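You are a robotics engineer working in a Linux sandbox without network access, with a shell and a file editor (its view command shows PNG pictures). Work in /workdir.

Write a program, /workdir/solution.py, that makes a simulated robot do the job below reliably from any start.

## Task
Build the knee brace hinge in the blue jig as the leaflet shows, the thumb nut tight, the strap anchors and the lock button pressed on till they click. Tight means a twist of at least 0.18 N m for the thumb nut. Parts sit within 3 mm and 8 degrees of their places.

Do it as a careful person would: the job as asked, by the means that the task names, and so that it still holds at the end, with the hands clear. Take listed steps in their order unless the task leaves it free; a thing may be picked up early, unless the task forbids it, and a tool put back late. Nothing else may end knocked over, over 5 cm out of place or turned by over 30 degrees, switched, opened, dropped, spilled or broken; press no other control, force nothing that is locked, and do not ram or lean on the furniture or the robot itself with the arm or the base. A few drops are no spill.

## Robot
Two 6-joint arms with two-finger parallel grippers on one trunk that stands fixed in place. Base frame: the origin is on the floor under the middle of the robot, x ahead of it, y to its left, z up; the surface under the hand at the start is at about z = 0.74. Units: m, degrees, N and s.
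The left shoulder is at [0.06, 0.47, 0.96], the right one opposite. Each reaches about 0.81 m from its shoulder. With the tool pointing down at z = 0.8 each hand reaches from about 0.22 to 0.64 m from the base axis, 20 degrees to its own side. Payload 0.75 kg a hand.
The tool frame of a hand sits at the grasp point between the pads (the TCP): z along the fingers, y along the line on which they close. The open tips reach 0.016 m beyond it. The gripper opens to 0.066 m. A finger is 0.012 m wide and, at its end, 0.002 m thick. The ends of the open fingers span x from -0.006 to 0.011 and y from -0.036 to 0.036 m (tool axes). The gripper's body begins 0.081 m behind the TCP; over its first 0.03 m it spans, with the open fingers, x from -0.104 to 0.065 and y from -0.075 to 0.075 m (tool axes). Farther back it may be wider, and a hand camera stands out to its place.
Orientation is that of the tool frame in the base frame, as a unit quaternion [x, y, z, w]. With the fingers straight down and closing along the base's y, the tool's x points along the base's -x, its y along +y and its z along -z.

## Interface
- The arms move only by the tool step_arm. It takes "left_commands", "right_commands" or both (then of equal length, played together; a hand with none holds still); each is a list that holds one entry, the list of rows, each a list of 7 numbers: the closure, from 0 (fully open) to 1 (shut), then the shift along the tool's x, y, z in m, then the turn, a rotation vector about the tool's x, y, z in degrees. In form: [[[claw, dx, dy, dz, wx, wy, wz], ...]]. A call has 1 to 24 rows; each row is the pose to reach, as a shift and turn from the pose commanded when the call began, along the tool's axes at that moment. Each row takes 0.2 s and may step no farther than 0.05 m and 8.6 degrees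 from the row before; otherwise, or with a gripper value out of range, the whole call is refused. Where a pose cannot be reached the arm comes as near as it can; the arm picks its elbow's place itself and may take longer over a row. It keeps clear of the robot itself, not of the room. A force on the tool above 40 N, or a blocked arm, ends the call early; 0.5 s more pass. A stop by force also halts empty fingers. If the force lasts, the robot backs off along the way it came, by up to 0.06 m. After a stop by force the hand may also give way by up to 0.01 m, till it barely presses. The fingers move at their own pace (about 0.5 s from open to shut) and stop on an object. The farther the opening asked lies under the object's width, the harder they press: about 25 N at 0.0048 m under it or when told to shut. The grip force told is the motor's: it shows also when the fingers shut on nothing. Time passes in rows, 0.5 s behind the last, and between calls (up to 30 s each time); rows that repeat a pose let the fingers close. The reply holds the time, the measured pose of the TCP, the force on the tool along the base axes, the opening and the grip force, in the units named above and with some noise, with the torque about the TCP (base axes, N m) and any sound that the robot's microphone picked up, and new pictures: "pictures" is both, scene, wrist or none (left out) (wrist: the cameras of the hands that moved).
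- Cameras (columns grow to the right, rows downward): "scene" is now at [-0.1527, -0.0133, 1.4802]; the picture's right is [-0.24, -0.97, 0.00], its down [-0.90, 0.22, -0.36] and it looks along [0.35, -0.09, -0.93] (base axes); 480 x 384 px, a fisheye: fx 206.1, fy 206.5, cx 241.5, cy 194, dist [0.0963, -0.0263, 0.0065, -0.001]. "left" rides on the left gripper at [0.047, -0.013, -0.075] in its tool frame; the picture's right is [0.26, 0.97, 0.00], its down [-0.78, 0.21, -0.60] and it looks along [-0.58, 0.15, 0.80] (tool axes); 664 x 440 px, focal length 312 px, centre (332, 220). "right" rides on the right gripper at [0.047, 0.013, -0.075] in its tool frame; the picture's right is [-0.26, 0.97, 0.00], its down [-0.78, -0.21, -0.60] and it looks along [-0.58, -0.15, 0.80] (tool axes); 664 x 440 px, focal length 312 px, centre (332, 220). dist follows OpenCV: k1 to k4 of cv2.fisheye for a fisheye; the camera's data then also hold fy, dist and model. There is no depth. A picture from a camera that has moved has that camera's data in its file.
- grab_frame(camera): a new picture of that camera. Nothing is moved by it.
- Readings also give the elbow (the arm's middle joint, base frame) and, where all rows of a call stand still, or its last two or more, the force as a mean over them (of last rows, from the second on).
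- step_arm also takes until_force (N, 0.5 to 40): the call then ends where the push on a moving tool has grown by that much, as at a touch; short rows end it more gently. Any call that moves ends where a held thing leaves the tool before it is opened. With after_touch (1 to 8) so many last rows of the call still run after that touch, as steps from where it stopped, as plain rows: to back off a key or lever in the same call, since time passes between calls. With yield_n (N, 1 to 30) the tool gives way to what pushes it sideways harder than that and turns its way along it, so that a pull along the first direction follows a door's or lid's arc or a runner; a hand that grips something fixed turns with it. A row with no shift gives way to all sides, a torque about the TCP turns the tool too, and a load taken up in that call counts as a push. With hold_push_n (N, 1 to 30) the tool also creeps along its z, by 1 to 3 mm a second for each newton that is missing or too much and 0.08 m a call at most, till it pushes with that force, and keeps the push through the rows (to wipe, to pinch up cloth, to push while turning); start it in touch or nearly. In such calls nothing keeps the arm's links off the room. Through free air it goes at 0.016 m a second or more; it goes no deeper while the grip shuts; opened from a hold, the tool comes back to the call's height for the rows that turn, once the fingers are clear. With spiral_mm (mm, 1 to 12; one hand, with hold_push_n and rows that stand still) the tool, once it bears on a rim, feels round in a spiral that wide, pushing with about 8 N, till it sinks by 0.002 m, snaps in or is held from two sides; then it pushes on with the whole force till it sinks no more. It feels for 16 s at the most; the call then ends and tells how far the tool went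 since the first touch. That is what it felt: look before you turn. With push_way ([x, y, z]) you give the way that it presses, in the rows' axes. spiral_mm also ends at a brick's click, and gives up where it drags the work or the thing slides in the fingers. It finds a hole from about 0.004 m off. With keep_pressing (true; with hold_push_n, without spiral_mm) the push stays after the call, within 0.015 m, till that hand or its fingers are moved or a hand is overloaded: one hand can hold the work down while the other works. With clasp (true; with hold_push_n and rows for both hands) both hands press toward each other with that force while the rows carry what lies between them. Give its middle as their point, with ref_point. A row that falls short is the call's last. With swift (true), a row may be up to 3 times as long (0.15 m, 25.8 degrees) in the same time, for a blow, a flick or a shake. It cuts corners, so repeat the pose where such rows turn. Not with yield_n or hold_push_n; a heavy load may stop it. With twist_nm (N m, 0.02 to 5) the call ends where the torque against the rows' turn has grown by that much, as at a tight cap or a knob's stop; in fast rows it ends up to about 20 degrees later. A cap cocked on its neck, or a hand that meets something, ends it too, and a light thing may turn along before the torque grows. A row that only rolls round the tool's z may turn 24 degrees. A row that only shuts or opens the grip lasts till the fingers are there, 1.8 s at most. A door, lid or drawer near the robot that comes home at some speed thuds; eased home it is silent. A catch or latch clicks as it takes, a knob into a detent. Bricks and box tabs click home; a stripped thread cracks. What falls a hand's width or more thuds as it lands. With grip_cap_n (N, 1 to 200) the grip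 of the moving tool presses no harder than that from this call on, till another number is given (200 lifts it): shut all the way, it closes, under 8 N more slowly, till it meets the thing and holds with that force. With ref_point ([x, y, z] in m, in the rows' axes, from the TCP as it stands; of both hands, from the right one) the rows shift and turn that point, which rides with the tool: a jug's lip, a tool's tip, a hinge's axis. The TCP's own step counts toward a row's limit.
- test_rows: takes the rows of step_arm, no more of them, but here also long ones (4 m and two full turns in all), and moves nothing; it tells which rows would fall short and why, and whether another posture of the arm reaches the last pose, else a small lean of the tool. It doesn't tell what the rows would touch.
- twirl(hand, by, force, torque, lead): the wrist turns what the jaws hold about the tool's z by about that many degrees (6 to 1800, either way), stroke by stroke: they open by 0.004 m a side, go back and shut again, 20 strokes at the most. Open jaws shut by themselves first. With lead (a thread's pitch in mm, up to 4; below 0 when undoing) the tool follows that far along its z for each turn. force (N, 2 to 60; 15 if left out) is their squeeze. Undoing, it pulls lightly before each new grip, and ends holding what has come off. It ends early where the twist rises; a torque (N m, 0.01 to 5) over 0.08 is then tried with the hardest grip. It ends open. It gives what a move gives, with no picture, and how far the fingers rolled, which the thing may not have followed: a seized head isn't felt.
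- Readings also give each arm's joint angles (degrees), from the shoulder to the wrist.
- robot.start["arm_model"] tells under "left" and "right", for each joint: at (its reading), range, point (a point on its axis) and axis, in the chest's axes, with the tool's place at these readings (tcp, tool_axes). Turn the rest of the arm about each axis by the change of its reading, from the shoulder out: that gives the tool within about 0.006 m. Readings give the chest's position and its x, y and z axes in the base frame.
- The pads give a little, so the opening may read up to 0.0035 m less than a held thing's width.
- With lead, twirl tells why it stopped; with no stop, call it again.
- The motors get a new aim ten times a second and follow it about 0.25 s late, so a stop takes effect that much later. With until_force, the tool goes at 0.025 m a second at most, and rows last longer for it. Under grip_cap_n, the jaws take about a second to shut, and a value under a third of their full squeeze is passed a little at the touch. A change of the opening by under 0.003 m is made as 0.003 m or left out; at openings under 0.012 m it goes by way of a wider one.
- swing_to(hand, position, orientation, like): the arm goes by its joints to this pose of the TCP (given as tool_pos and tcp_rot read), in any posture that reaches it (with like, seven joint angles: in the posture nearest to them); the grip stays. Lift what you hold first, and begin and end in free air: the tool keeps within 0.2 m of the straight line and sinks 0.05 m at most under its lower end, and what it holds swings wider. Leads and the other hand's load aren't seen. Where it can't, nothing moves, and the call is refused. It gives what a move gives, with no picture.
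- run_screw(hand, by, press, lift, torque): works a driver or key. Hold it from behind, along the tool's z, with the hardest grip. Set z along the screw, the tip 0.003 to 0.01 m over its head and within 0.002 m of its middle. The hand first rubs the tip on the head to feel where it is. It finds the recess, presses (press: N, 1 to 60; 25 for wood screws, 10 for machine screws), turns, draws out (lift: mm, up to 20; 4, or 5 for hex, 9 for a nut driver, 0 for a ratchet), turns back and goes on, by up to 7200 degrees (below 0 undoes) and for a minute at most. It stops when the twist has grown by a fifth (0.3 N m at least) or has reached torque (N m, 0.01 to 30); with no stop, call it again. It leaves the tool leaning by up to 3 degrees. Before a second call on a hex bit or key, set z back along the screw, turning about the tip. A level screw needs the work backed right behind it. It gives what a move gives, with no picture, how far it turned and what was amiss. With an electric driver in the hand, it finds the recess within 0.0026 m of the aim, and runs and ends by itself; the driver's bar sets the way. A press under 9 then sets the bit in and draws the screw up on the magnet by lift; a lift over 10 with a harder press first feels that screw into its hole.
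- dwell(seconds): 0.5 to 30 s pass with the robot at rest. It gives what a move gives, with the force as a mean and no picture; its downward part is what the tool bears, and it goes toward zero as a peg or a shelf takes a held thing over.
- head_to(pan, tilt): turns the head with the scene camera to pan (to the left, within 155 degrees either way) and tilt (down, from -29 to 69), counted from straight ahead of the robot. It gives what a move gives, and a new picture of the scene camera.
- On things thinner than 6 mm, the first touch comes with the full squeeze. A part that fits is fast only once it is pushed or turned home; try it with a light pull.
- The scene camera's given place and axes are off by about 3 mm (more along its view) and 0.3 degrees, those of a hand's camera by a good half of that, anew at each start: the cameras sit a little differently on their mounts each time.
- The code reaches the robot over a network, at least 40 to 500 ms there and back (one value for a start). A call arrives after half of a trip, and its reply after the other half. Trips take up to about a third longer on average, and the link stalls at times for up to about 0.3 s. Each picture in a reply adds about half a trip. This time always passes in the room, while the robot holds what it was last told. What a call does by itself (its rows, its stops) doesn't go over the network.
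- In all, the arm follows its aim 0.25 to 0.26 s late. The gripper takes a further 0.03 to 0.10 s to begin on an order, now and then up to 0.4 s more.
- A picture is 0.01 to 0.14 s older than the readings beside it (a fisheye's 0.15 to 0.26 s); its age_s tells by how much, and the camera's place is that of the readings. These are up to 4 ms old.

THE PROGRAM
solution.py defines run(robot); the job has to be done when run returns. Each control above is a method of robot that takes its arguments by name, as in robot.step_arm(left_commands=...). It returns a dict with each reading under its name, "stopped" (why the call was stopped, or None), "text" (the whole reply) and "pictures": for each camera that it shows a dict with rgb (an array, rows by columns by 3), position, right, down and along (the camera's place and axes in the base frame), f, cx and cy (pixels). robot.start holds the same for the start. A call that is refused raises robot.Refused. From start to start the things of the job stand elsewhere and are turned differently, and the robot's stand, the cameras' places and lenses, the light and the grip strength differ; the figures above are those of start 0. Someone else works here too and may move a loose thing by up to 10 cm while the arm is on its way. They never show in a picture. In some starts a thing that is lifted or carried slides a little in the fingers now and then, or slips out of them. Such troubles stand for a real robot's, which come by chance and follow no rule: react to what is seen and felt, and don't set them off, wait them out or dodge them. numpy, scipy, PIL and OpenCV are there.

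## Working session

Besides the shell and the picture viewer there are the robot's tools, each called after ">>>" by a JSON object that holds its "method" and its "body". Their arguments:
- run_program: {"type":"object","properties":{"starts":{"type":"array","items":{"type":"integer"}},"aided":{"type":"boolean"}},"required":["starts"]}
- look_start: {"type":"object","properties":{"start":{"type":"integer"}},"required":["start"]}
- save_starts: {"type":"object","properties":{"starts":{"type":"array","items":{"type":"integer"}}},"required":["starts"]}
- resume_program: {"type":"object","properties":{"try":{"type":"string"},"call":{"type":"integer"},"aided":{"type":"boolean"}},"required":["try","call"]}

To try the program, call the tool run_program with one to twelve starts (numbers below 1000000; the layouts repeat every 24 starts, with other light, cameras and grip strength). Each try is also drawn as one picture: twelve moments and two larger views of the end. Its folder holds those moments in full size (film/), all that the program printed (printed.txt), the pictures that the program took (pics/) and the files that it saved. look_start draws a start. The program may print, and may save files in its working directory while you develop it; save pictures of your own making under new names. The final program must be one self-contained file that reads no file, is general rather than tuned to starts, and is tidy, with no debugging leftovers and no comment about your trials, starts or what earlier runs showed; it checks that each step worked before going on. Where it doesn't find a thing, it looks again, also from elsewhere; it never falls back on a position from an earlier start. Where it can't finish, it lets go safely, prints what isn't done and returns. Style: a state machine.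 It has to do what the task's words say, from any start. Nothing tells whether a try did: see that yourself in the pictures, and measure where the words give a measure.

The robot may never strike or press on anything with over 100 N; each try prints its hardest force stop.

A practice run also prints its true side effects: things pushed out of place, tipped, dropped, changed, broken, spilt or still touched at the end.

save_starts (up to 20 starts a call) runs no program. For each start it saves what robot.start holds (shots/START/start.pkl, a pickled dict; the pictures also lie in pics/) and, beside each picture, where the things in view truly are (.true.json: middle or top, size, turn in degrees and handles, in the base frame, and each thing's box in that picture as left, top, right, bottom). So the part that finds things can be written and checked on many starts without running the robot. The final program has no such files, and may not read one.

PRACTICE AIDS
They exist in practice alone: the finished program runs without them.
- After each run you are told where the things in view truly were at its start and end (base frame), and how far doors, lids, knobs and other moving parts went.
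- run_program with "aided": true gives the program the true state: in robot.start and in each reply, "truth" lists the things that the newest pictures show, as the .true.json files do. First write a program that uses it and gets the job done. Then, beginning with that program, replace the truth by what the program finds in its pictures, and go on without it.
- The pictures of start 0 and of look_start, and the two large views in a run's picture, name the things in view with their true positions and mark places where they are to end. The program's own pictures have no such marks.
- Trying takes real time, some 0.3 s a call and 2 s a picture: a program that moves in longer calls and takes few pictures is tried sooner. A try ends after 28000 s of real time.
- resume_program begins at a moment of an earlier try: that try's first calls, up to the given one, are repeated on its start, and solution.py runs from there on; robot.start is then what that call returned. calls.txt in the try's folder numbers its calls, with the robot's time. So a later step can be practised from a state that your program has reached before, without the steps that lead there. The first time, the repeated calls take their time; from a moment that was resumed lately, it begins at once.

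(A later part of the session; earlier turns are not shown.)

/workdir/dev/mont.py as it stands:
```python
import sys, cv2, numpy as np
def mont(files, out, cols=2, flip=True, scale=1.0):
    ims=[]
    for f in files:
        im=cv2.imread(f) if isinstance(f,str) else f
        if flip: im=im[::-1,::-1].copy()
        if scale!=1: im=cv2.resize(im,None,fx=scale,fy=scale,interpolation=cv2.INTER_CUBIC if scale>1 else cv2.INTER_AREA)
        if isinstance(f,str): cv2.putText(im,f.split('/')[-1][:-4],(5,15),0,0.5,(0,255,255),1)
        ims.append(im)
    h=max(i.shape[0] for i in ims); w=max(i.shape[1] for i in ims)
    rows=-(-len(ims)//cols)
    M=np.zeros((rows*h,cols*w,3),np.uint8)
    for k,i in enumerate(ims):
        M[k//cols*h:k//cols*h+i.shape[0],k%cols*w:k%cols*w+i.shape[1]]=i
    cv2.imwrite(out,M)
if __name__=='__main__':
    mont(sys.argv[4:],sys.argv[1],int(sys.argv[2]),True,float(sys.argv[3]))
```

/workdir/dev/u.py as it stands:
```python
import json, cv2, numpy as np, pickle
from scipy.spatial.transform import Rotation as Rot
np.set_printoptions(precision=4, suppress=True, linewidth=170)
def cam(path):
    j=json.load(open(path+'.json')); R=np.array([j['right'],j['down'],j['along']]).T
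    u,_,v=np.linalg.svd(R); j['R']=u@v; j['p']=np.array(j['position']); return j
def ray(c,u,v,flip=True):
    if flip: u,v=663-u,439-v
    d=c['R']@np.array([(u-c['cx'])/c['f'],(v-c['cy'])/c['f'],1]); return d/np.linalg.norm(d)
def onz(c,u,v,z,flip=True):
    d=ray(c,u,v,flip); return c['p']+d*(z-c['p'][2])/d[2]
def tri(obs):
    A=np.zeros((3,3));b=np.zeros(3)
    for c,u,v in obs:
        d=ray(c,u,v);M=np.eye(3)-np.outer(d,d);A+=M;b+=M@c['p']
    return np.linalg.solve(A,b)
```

View /tmp/a.png

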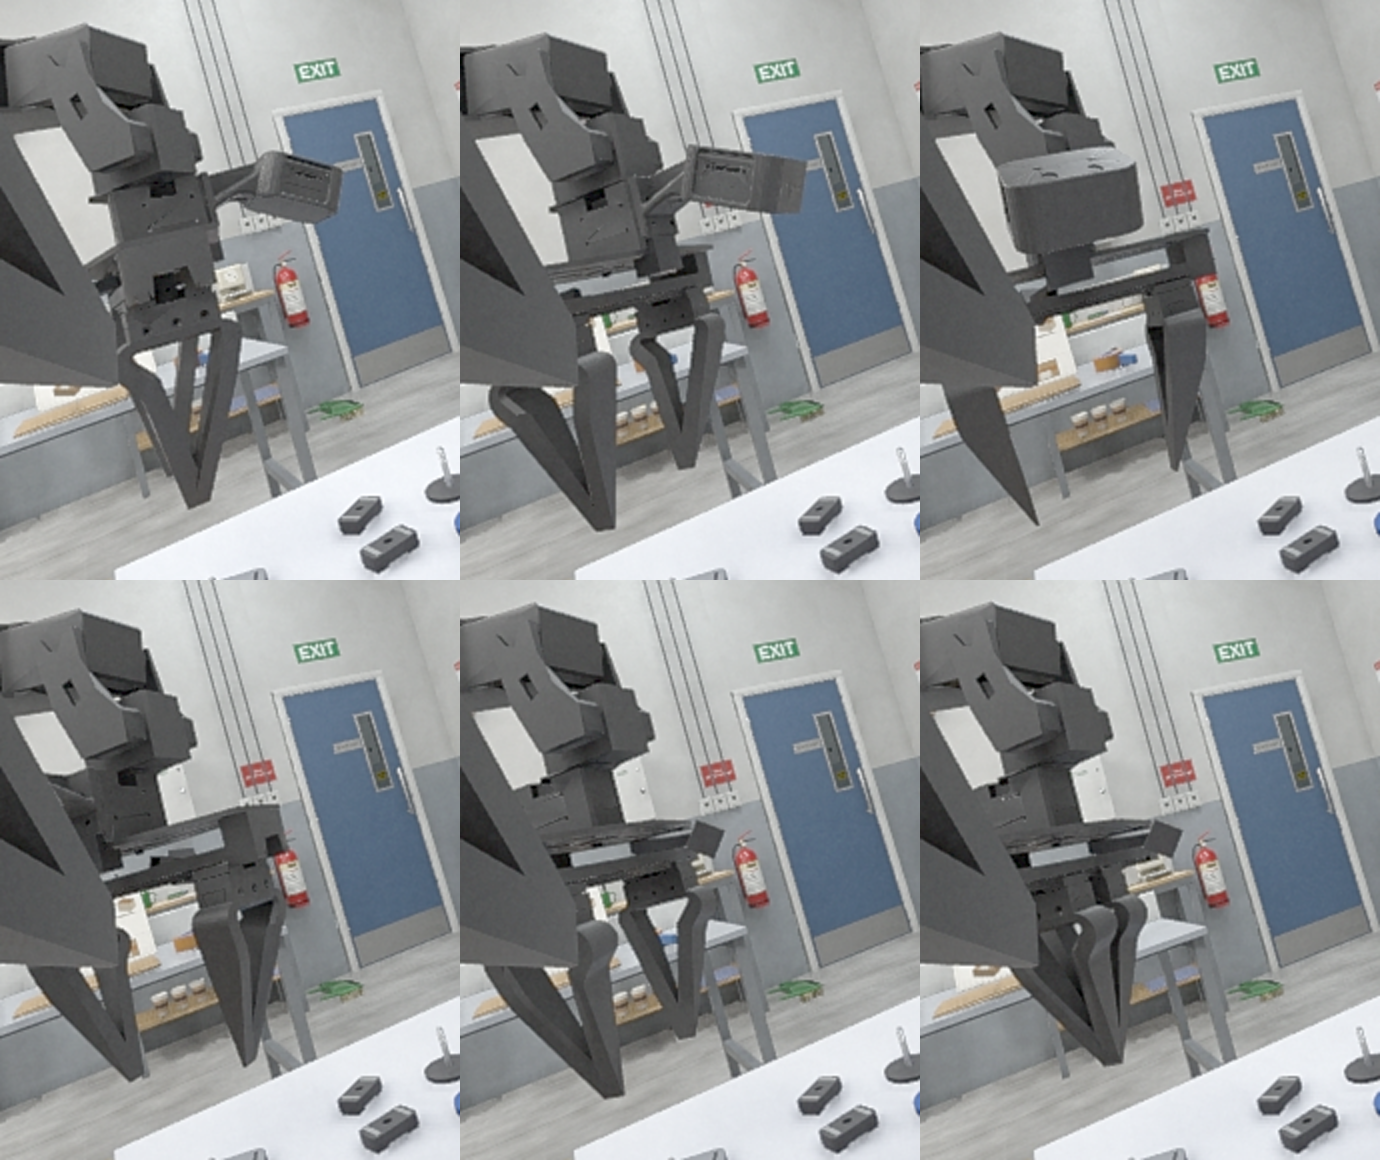

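```bash
cd /workdir; P=runs/006_start0/pics; F=($(ls $P/*.png | grep -v 000_)); python3 dev/mont.py /tmp/a.png 3 0.9 ${F[@]:7:9}; python3 dev/mont.py /tmp/b.png 3 0.9 ${F[@]:17:9}; python3 dev/mont.py /tmp/c.png 3 0.9 ${F[@]:26:9}; python3 dev/mont.py /tmp/d.png 3 0.9 ${F[@]:35:8} ${F[5]}; echo ${F[16]}
```

```text
runs/006_start0/pics/032_left.png
```

View /tmp/a.png

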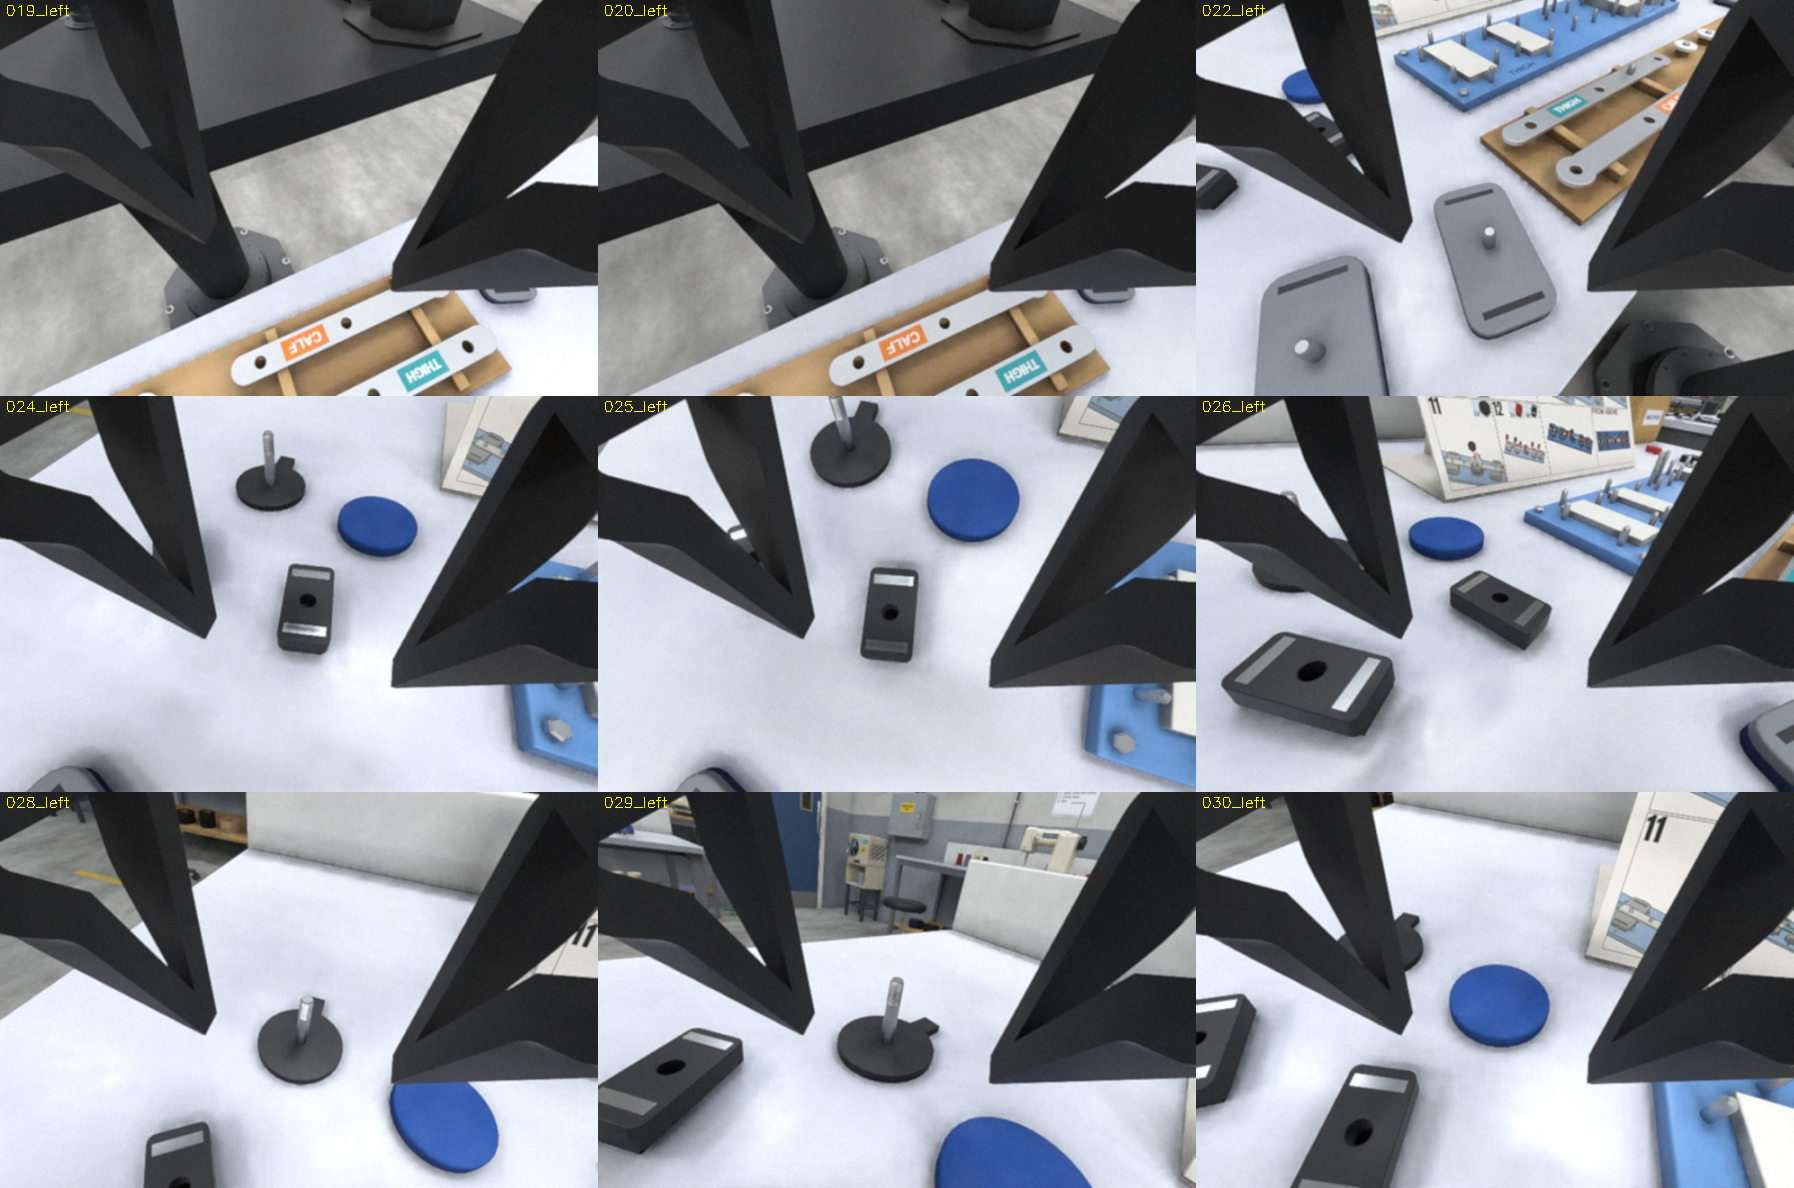

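View /tmp/b.png

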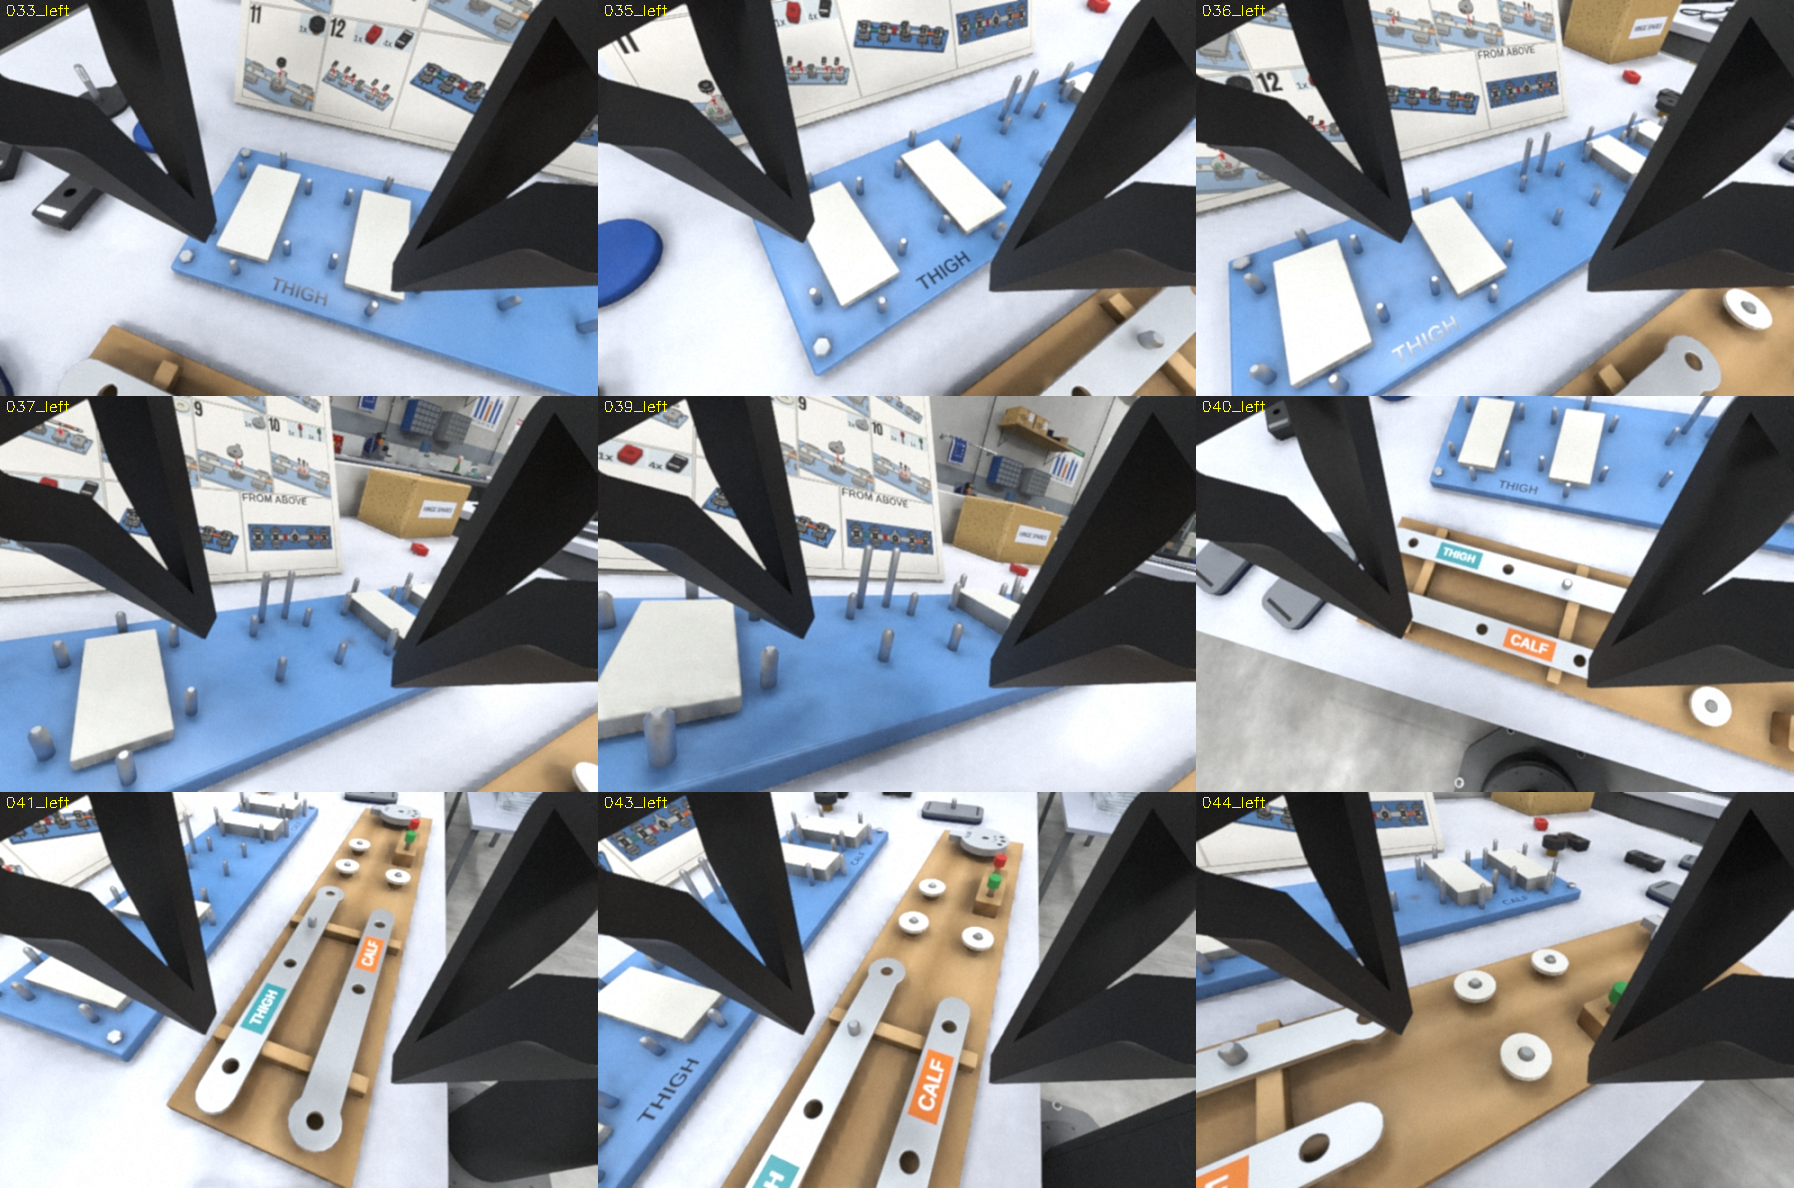

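View /tmp/c.png

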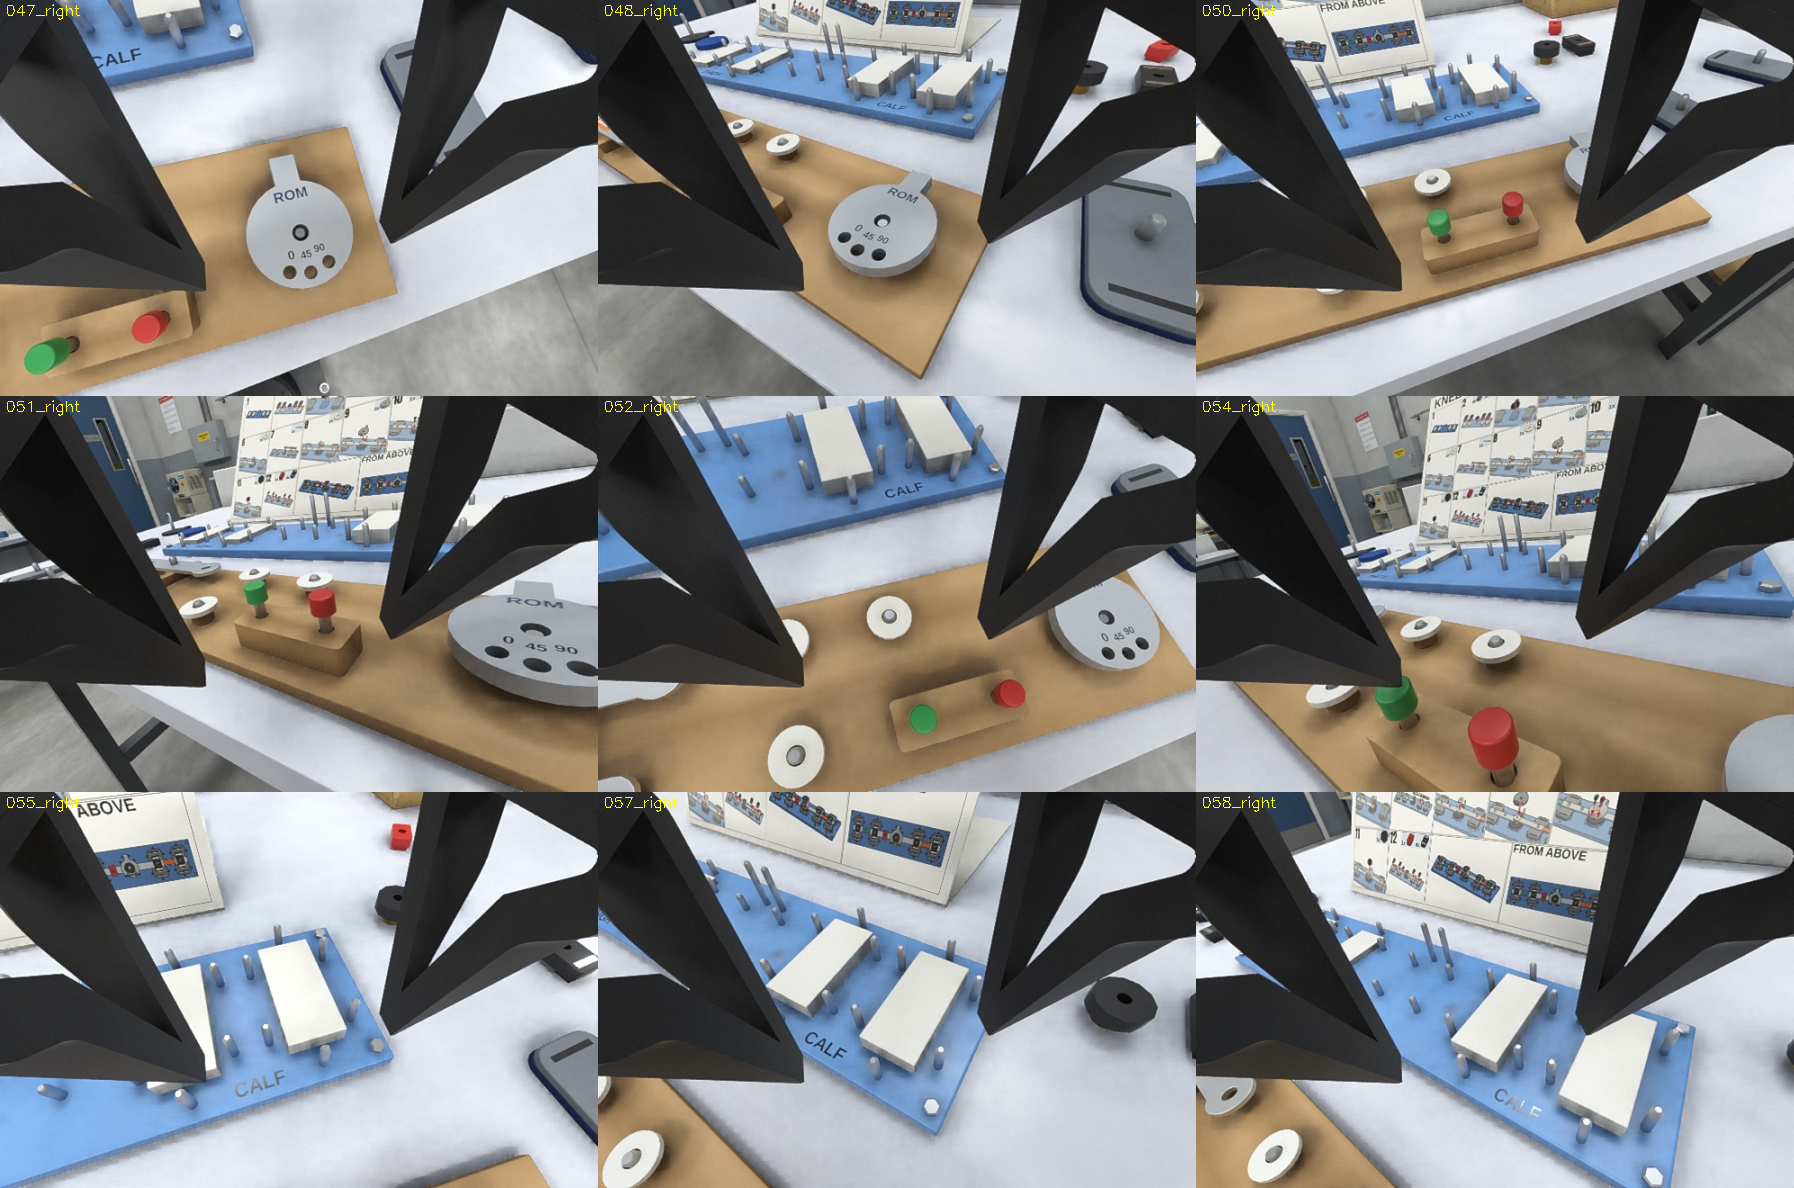

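View /tmp/d.png

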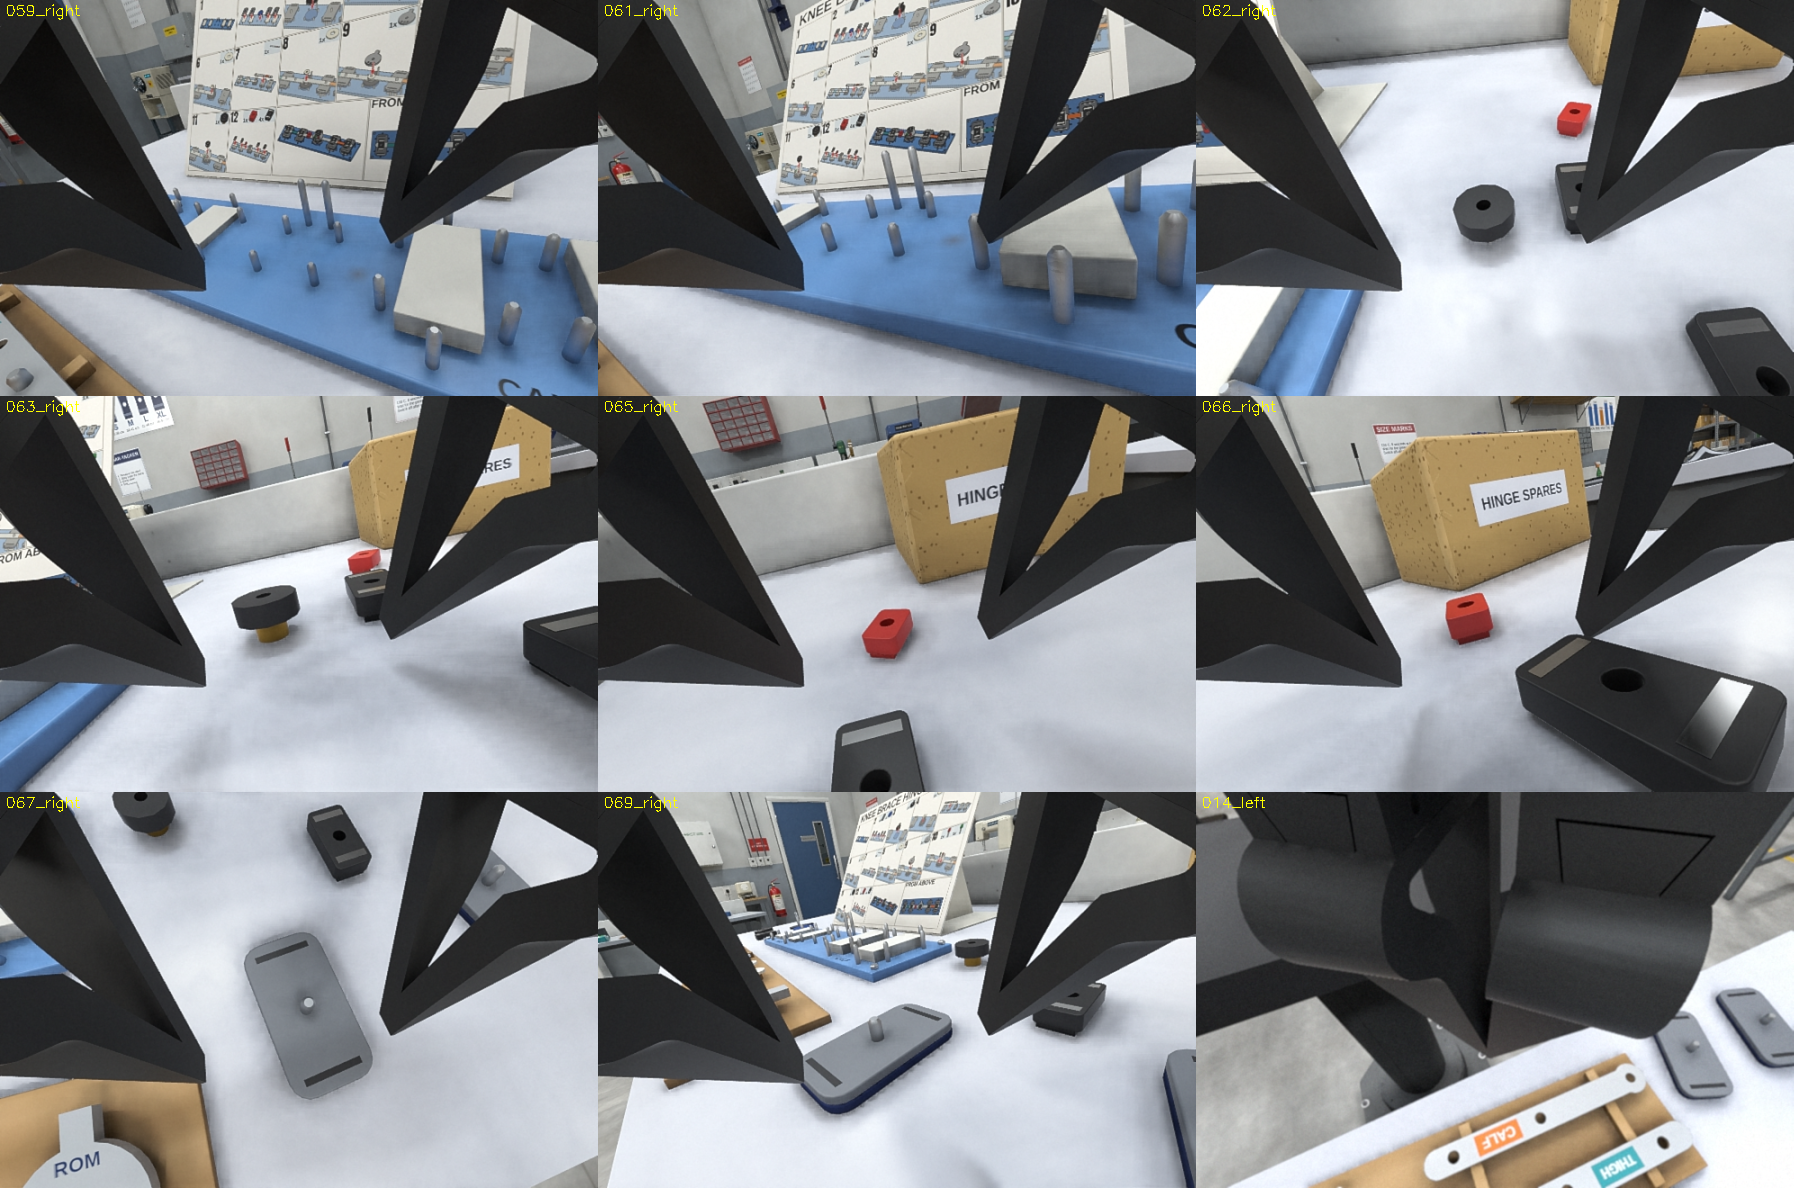

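```bash
cd /workdir
cat > dev/ba0.py <<'E'
import sys; sys.path.insert(0,'dev')
from u import *
from scipy.optimize import least_squares
M={'006/033_left':((0,0),.9,dict(A_fl=(256,163),A_fr=(301,173),A_nr=(265,257),A_nl=(217,244),B_fl=(362,190),B_fr=(410,199),B_nl=(345,287),P_fl=(240,147),P_nl=(171,266))),
'006/035_left':((598,0),.9,dict(A_fr=(840,182),A_nr=(899,270),A_nl=(844,305),B_fl=(902,155),B_fr=(938,140),B_nr=(1005,205),B_nl=(967,229),P_nl=(816,376))),
'006/036_left':((1196,0),.9,dict(A_fl=(1273,259),A_fr=(1338,240),A_nr=(1371,340),A_nl=(1294,384),B_fr=(1452,197),B_nr=(1506,266),B_nl=(1459,291),P_fl=(1228,260))),
'006/040_left':((1196,396),.9,dict(A_nr=(1496,467),A_nl=(1458,461),B_fl=(1566,410),B_fr=(1604,414),B_nr=(1594,484),B_nl=(1550,478),P_nl=(1431,484))),
'006/055_right':((0,792),.9,dict(D_fl=(257,946),D_fr=(305,939),D_nr=(346,1031),D_nl=(289,1047),C_fr=(200,965),P_nr=(393,1057),P_fr=(326,927))),
'006/057_right':((598,792),.9,dict(C_fl=(836,919),C_fr=(872,931),C_nr=(807,1005),C_nl=(767,988),D_fl=(922,951),D_fr=(968,968),D_nr=(912,1062),D_nl=(860,1037),P_nr=(937,1130))),
'006/058_right':((1196,792),.9,dict(C_fl=(1511,974),C_fr=(1547,985),C_nr=(1496,1061),C_nl=(1451,1041),D_fr=(1656,1018),D_nr=(1624,1127),D_nl=(1560,1096),P_fr=(1695,1028))),
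'004/002_left':((0,0),1,dict(A_fl=(154,293),A_fr=(192,296),A_nr=(143,376),A_nl=(95,371),B_fl=(244,308),B_fr=(283,312),B_nr=(261,396),B_nl=(211,391),C_fl=(449,339),C_fr=(489,344),C_nr=(524,433),C_nl=(477,431),P_fl=(139,279),P_nl=(40,394),D_fl=(530,352))),
'004/016_right':((0,0),1,dict(C_fl=(346,313),C_fr=(382,309),C_nr=(411,394),C_nl=(362,401),D_fl=(427,299),D_fr=(466,294),D_nr=(516,371),D_nl=(468,378),P_nr=(566,402),P_fr=(481,285),B_fr=(181,354),B_fl=(147,358),A_fr=(84,373)))}
names=list(M); cams=[cam(f'runs/{n[:3]}_start0/pics/{n[4:]}') for n in names]
def pt(k,m):
    yA,yB,yC,yD,bx,by,zT,zC,px,pl,pr,zP=m[3:]
    sx=1 if k[2]=='f' else -1; sy=1 if k[3]=='l' else -1
    if k[0]=='P': p=[sx*px,pl if sy>0 else pr,zP]
    else: p=[sx*bx,dict(A=yA,B=yB,C=yC,D=yD)[k[0]]+sy*by,zT if k[0] in 'AB' else zC]
    return Rot.from_euler('z',m[2]).apply(p)+[m[0],m[1],.74]
m0=np.array([.6,0.01,-.05,.19,.11,-.09,-.17,.04,.017,.02,.028,.06,.24,-.21,.01])
def res(x):
    m=x[:15]; r=[(m[0]-.6)/.05,(m[1]-.01)/.05,(m[14]-.01)/.001,(m[4]+m[5]-.02)/.001]
    for i,n in enumerate(names):
        d=x[15+6*i:21+6*i]; c=cams[i]; R=Rot.from_rotvec(d[3:]).as_matrix()@c['R']; p=c['p']+d[:3]
        r+=list(d[:3]/.008)+list(d[3:]/.05)
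        o,s,P=M[n]
        for k,(u,v) in P.items():
            q=R.T@(pt(k,m)-p); r+=[q[0]/q[2]*c['f']+332-(663-(u-o[0])/s),q[1]/q[2]*c['f']+220-(439-(v-o[1])/s)]
    return np.array(r)
s=least_squares(res,np.r_[m0,np.zeros(6*len(names))],loss='soft_l1')
print(s.x[:15],np.std(s.fun))
out={}
for i,n in enumerate(names):
    d=s.x[15+6*i:21+6*i]; print(n,d[:3]*1000,np.degrees(d[3:])); c=cams[i]; out[n]=(Rot.from_rotvec(d[3:]).as_matrix()@c['R'],c['p']+d[:3])
m=s.x[:15]
ims=[]
for n in ['004/002_left','004/016_right','006/040_left']:
    R,p=out[n]; im=cv2.imread(f'runs/{n[:3]}_start0/pics/{n[4:]}.png')
    Y,X=np.meshgrid(np.arange(.28,-.26,-.0004),np.arange(.075,-.075,-.0004))
    W=Rot.from_euler('z',m[2]).apply(np.c_[X.ravel(),Y.ravel(),0*X.ravel()+m[14]])+[m[0],m[1],.74]
    q=(W-p)@R; mp=(q[:,:2]/q[:,2:]*312.5+[332,220]).reshape(*X.shape,2).astype(np.float32)
    o=cv2.remap(im,mp,None,cv2.INTER_CUBIC)
    for y in np.arange(-.26,.28,.02): cv2.line(o,(int((.28-y)/.0004),0),(int((.28-y)/.0004),8),(0,0,255)); cv2.putText(o,'%d'%round(y*1000),(int((.28-y)/.0004)-10,20),0,.35,(0,0,255))
    ims.append(o)
cv2.imwrite('/tmp/a.png',np.vstack(ims[:2]))
E
python3 dev/ba0.py
```

```text
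[ 0.5856  0.0042  0.0026  0.1966  0.1078 -0.0878 -0.1661  0.0389  0.0179  0.0182  0.0254  0.0591  0.2403 -0.2097  0.01  ] 1.2741822539014278
006/033_left [ 0.317  -1.4377  1.5119] [-2.2752  2.1086  2.0498]
006/035_left [-4.8494 -2.0518 -3.3814] [-2.552   0.3546  1.653 ]
006/036_left [-1.6697  0.1106  0.3023] [-3.256   1.9824  2.0518]
006/040_left [-1.4929  4.938  -1.3136] [-1.879   0.9293  0.5611]
006/055_right [ 3.8554 -2.6813  1.0807] [ 3.1316  2.7315 -3.138 ]
006/057_right [-1.6893  0.4354 -1.7345] [ 2.9485  1.9928 -3.4413]
006/058_right [-0.136  -0.0032  0.0212] [ 2.9276  2.9049 -3.4662]
004/002_left [2.3585 6.8473 2.2604] [-2.9843  2.6005  1.1796]
004/016_right [ 3.6766 -4.3983 -1.7552] [ 3.3069  3.0447 -2.5834]
```

View /tmp/a.png

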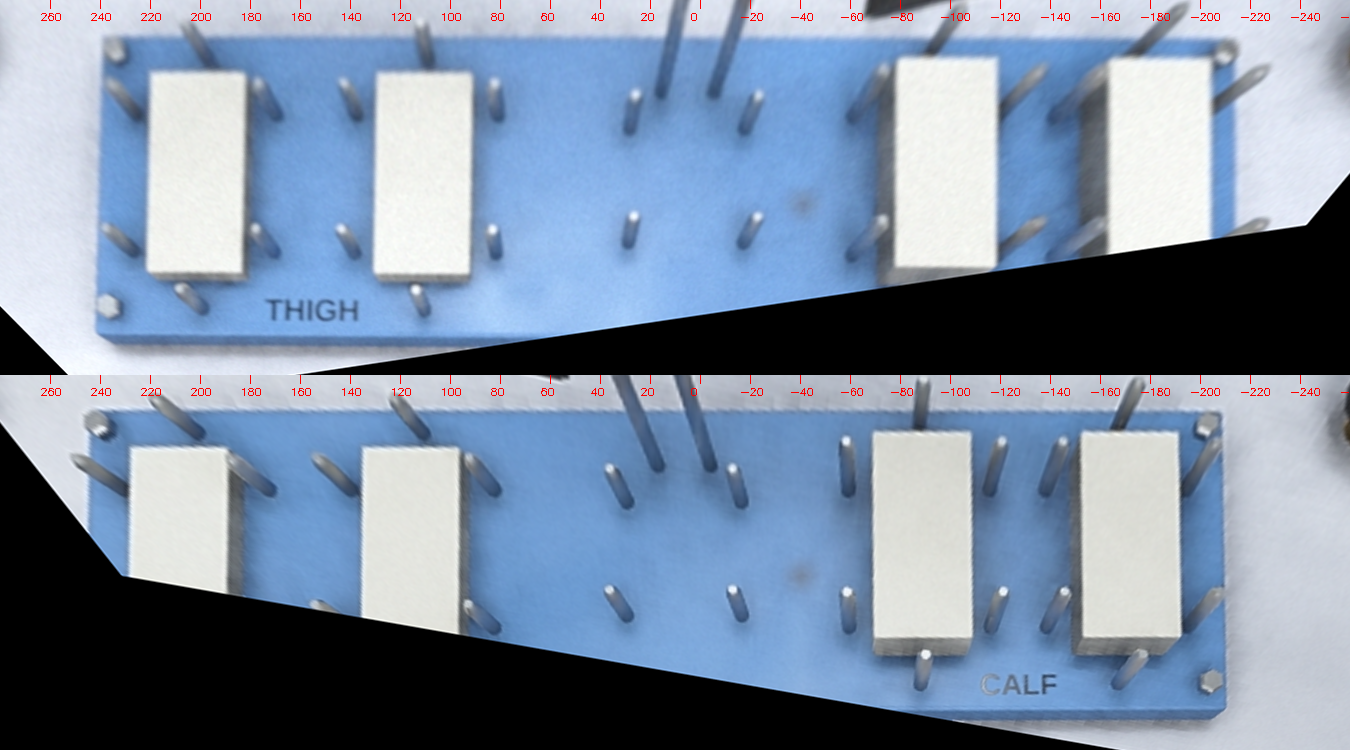

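```bash
cd /workdir; python3 - <<'E'
import sys; sys.path.insert(0,'dev')
from mont import mont
import cv2
mont([cv2.imread(f'shots/{s}/pics/000_{"left" if s%2 else "right"}.png') for s in range(20)],'/tmp/a.png',5,True,0.5)
E
```

```text
(no output)
```

View /tmp/a.png

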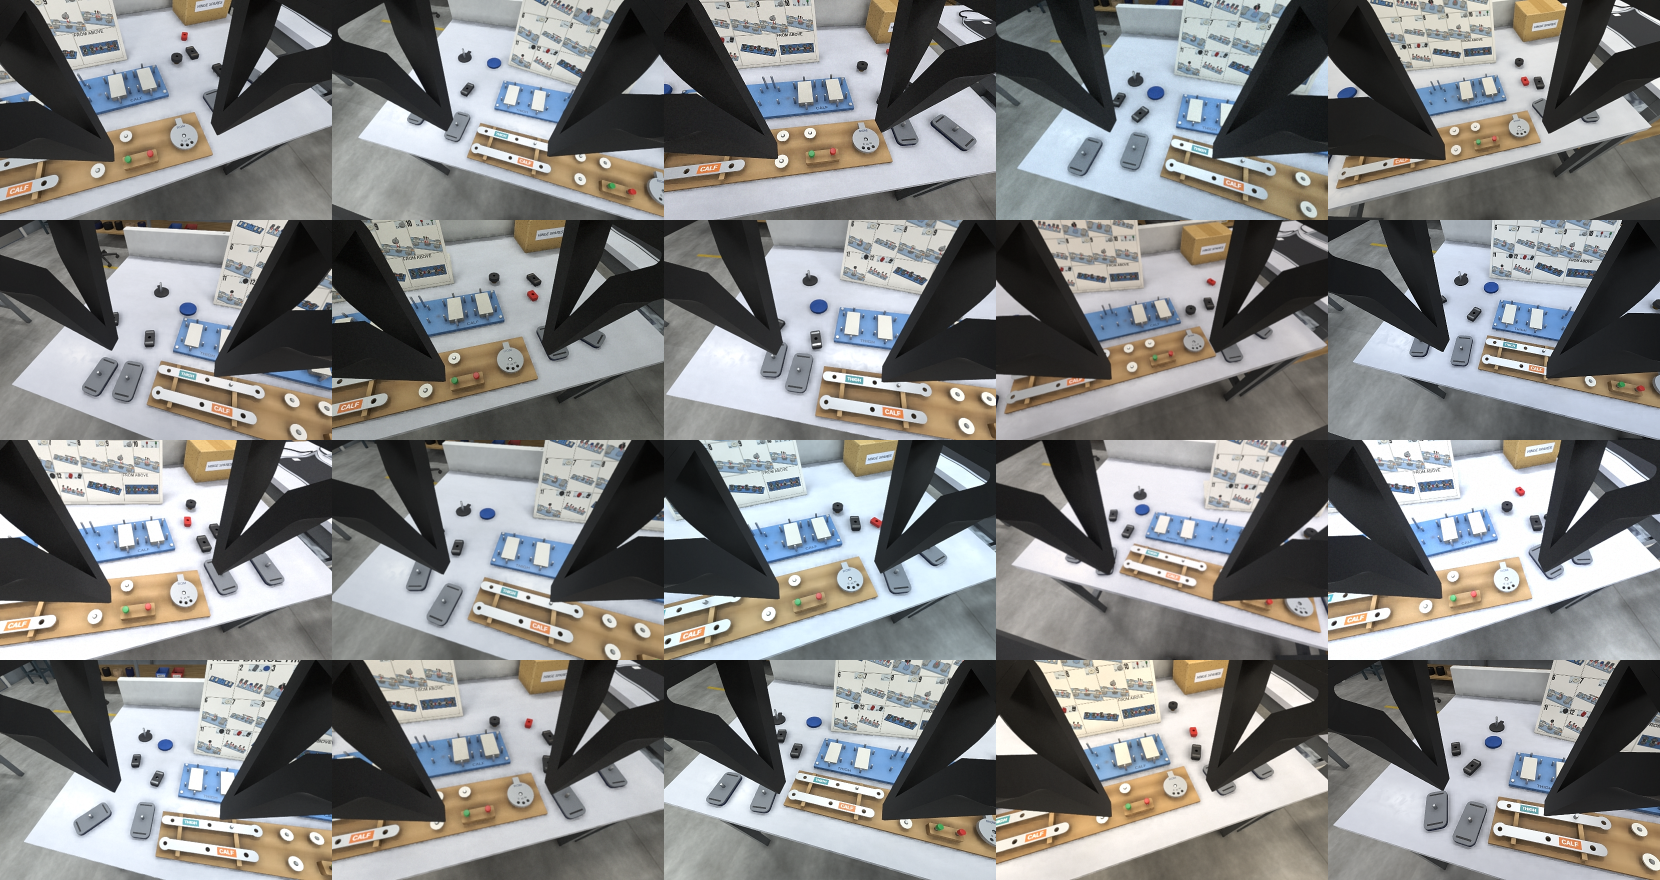

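```bash
cd /workdir; python3 - <<'E'
import sys; sys.path.insert(0,'dev')
from u import *
import glob
# tray layout from truth
rows=[]
for s in range(20):
    seen={}
    for c in ['scene','left','right']:
        for t in json.load(open(f'shots/{s}/pics/000_{c}.true.json'))['things']: seen[(t['name'],tuple(t['centre']))]=t
    g=lambda n:[np.array(k[1][:2]) for k in seen if k[0]==n]
    w=g('nylon washer')
    if len(w)<3: continue
    w=sorted(w,key=lambda p:p[1]); w1=w[0]; w2,w3=sorted(w[1:],key=lambda p:-p[0])
    rows.append(np.array([w1,w2,w3,g('angle plate')[0],g('green stop pin')[0],g('red stop pin')[0],g('long thigh bar')[0],g('short calf bar')[0]]))
    yaw=[t['yaw'] for k,t in seen.items() if k[0]=='long thigh bar'][0]+90
    rows[-1]=(rows[-1]-rows[-1].mean(0))@Rot.from_euler('z',yaw,degrees=True).as_matrix()[:2,:2]
A=np.array(rows); print((A.mean(0)-A.mean(0)[0])*1000, A.std(0).max())
F=[f for f in sorted(glob.glob('runs/00[46]_start0/pics/*left.png')) if '014' not in f]
S=np.array([cv2.imread(f) for f in F]); m=np.percentile(S,85,axis=0).astype(np.uint8)[::-1,::-1]
m=(255*(m/255.)**.5).astype(np.uint8)
cl=(255*(cv2.imread('runs/006_start0/pics/014_left.png')[::-1,::-1]/255.)**.5).astype(np.uint8)
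M=np.hstack([m,cl]).copy()
cv2.imwrite('/tmp/a.png',M)
import pickle
d=pickle.load(open('shots/0/start.pkl','rb'))
for s in (0,1,2):
  d=pickle.load(open(f'shots/{s}/start.pkl','rb'))
  for h in ['left','right']:
    R=Rot.from_quat(d[h+'_tcp_rot']).as_matrix(); p=d['pictures'][h]
    print(h,R.T@(p['position']-np.array(d[h+'_tool_pos'])),R.T@p['right'],R.T@p['along'],p['f'],p['cx'],p['cy'])
E
```

```text
[[   0.        0.    ]
 [   0.0775   60.0109]
 [ -56.9205   60.1351]
 [ -25.8345 -119.976 ]
 [ -57.0567   -0.7618]
 [ -57.0945  -42.7501]
 [   0.3037  229.0218]
 [ -54.6974  237.1223]] 0.000655148392341459
left [ 0.0482 -0.0123 -0.0746] [0.2587 0.9659 0.0009] [-0.5775  0.154   0.8018] 312.5 332.0 220.0
right [ 0.0465  0.012  -0.0767] [-0.2555  0.9668 -0.0019] [-0.5777 -0.1512  0.8021] 312.5 332.0 220.0
left [ 0.0466 -0.0135 -0.0747] [0.2573 0.9663 0.0003] [-0.5757  0.1529  0.8032] 312.5 332.0 220.0
right [ 0.047   0.0132 -0.077 ] [-0.2544  0.9671 -0.0004] [-0.5774 -0.1514  0.8023] 312.5 332.0 220.0
left [ 0.0467 -0.0119 -0.0747] [ 0.2563  0.9667 -0.0005] [-0.5771  0.1534  0.8021] 312.5 332.0 220.0
right [ 0.0476  0.0121 -0.0769] [-0.2558  0.9668 -0.0002] [-0.5771 -0.1526  0.8023] 312.5 332.0 220.0
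```

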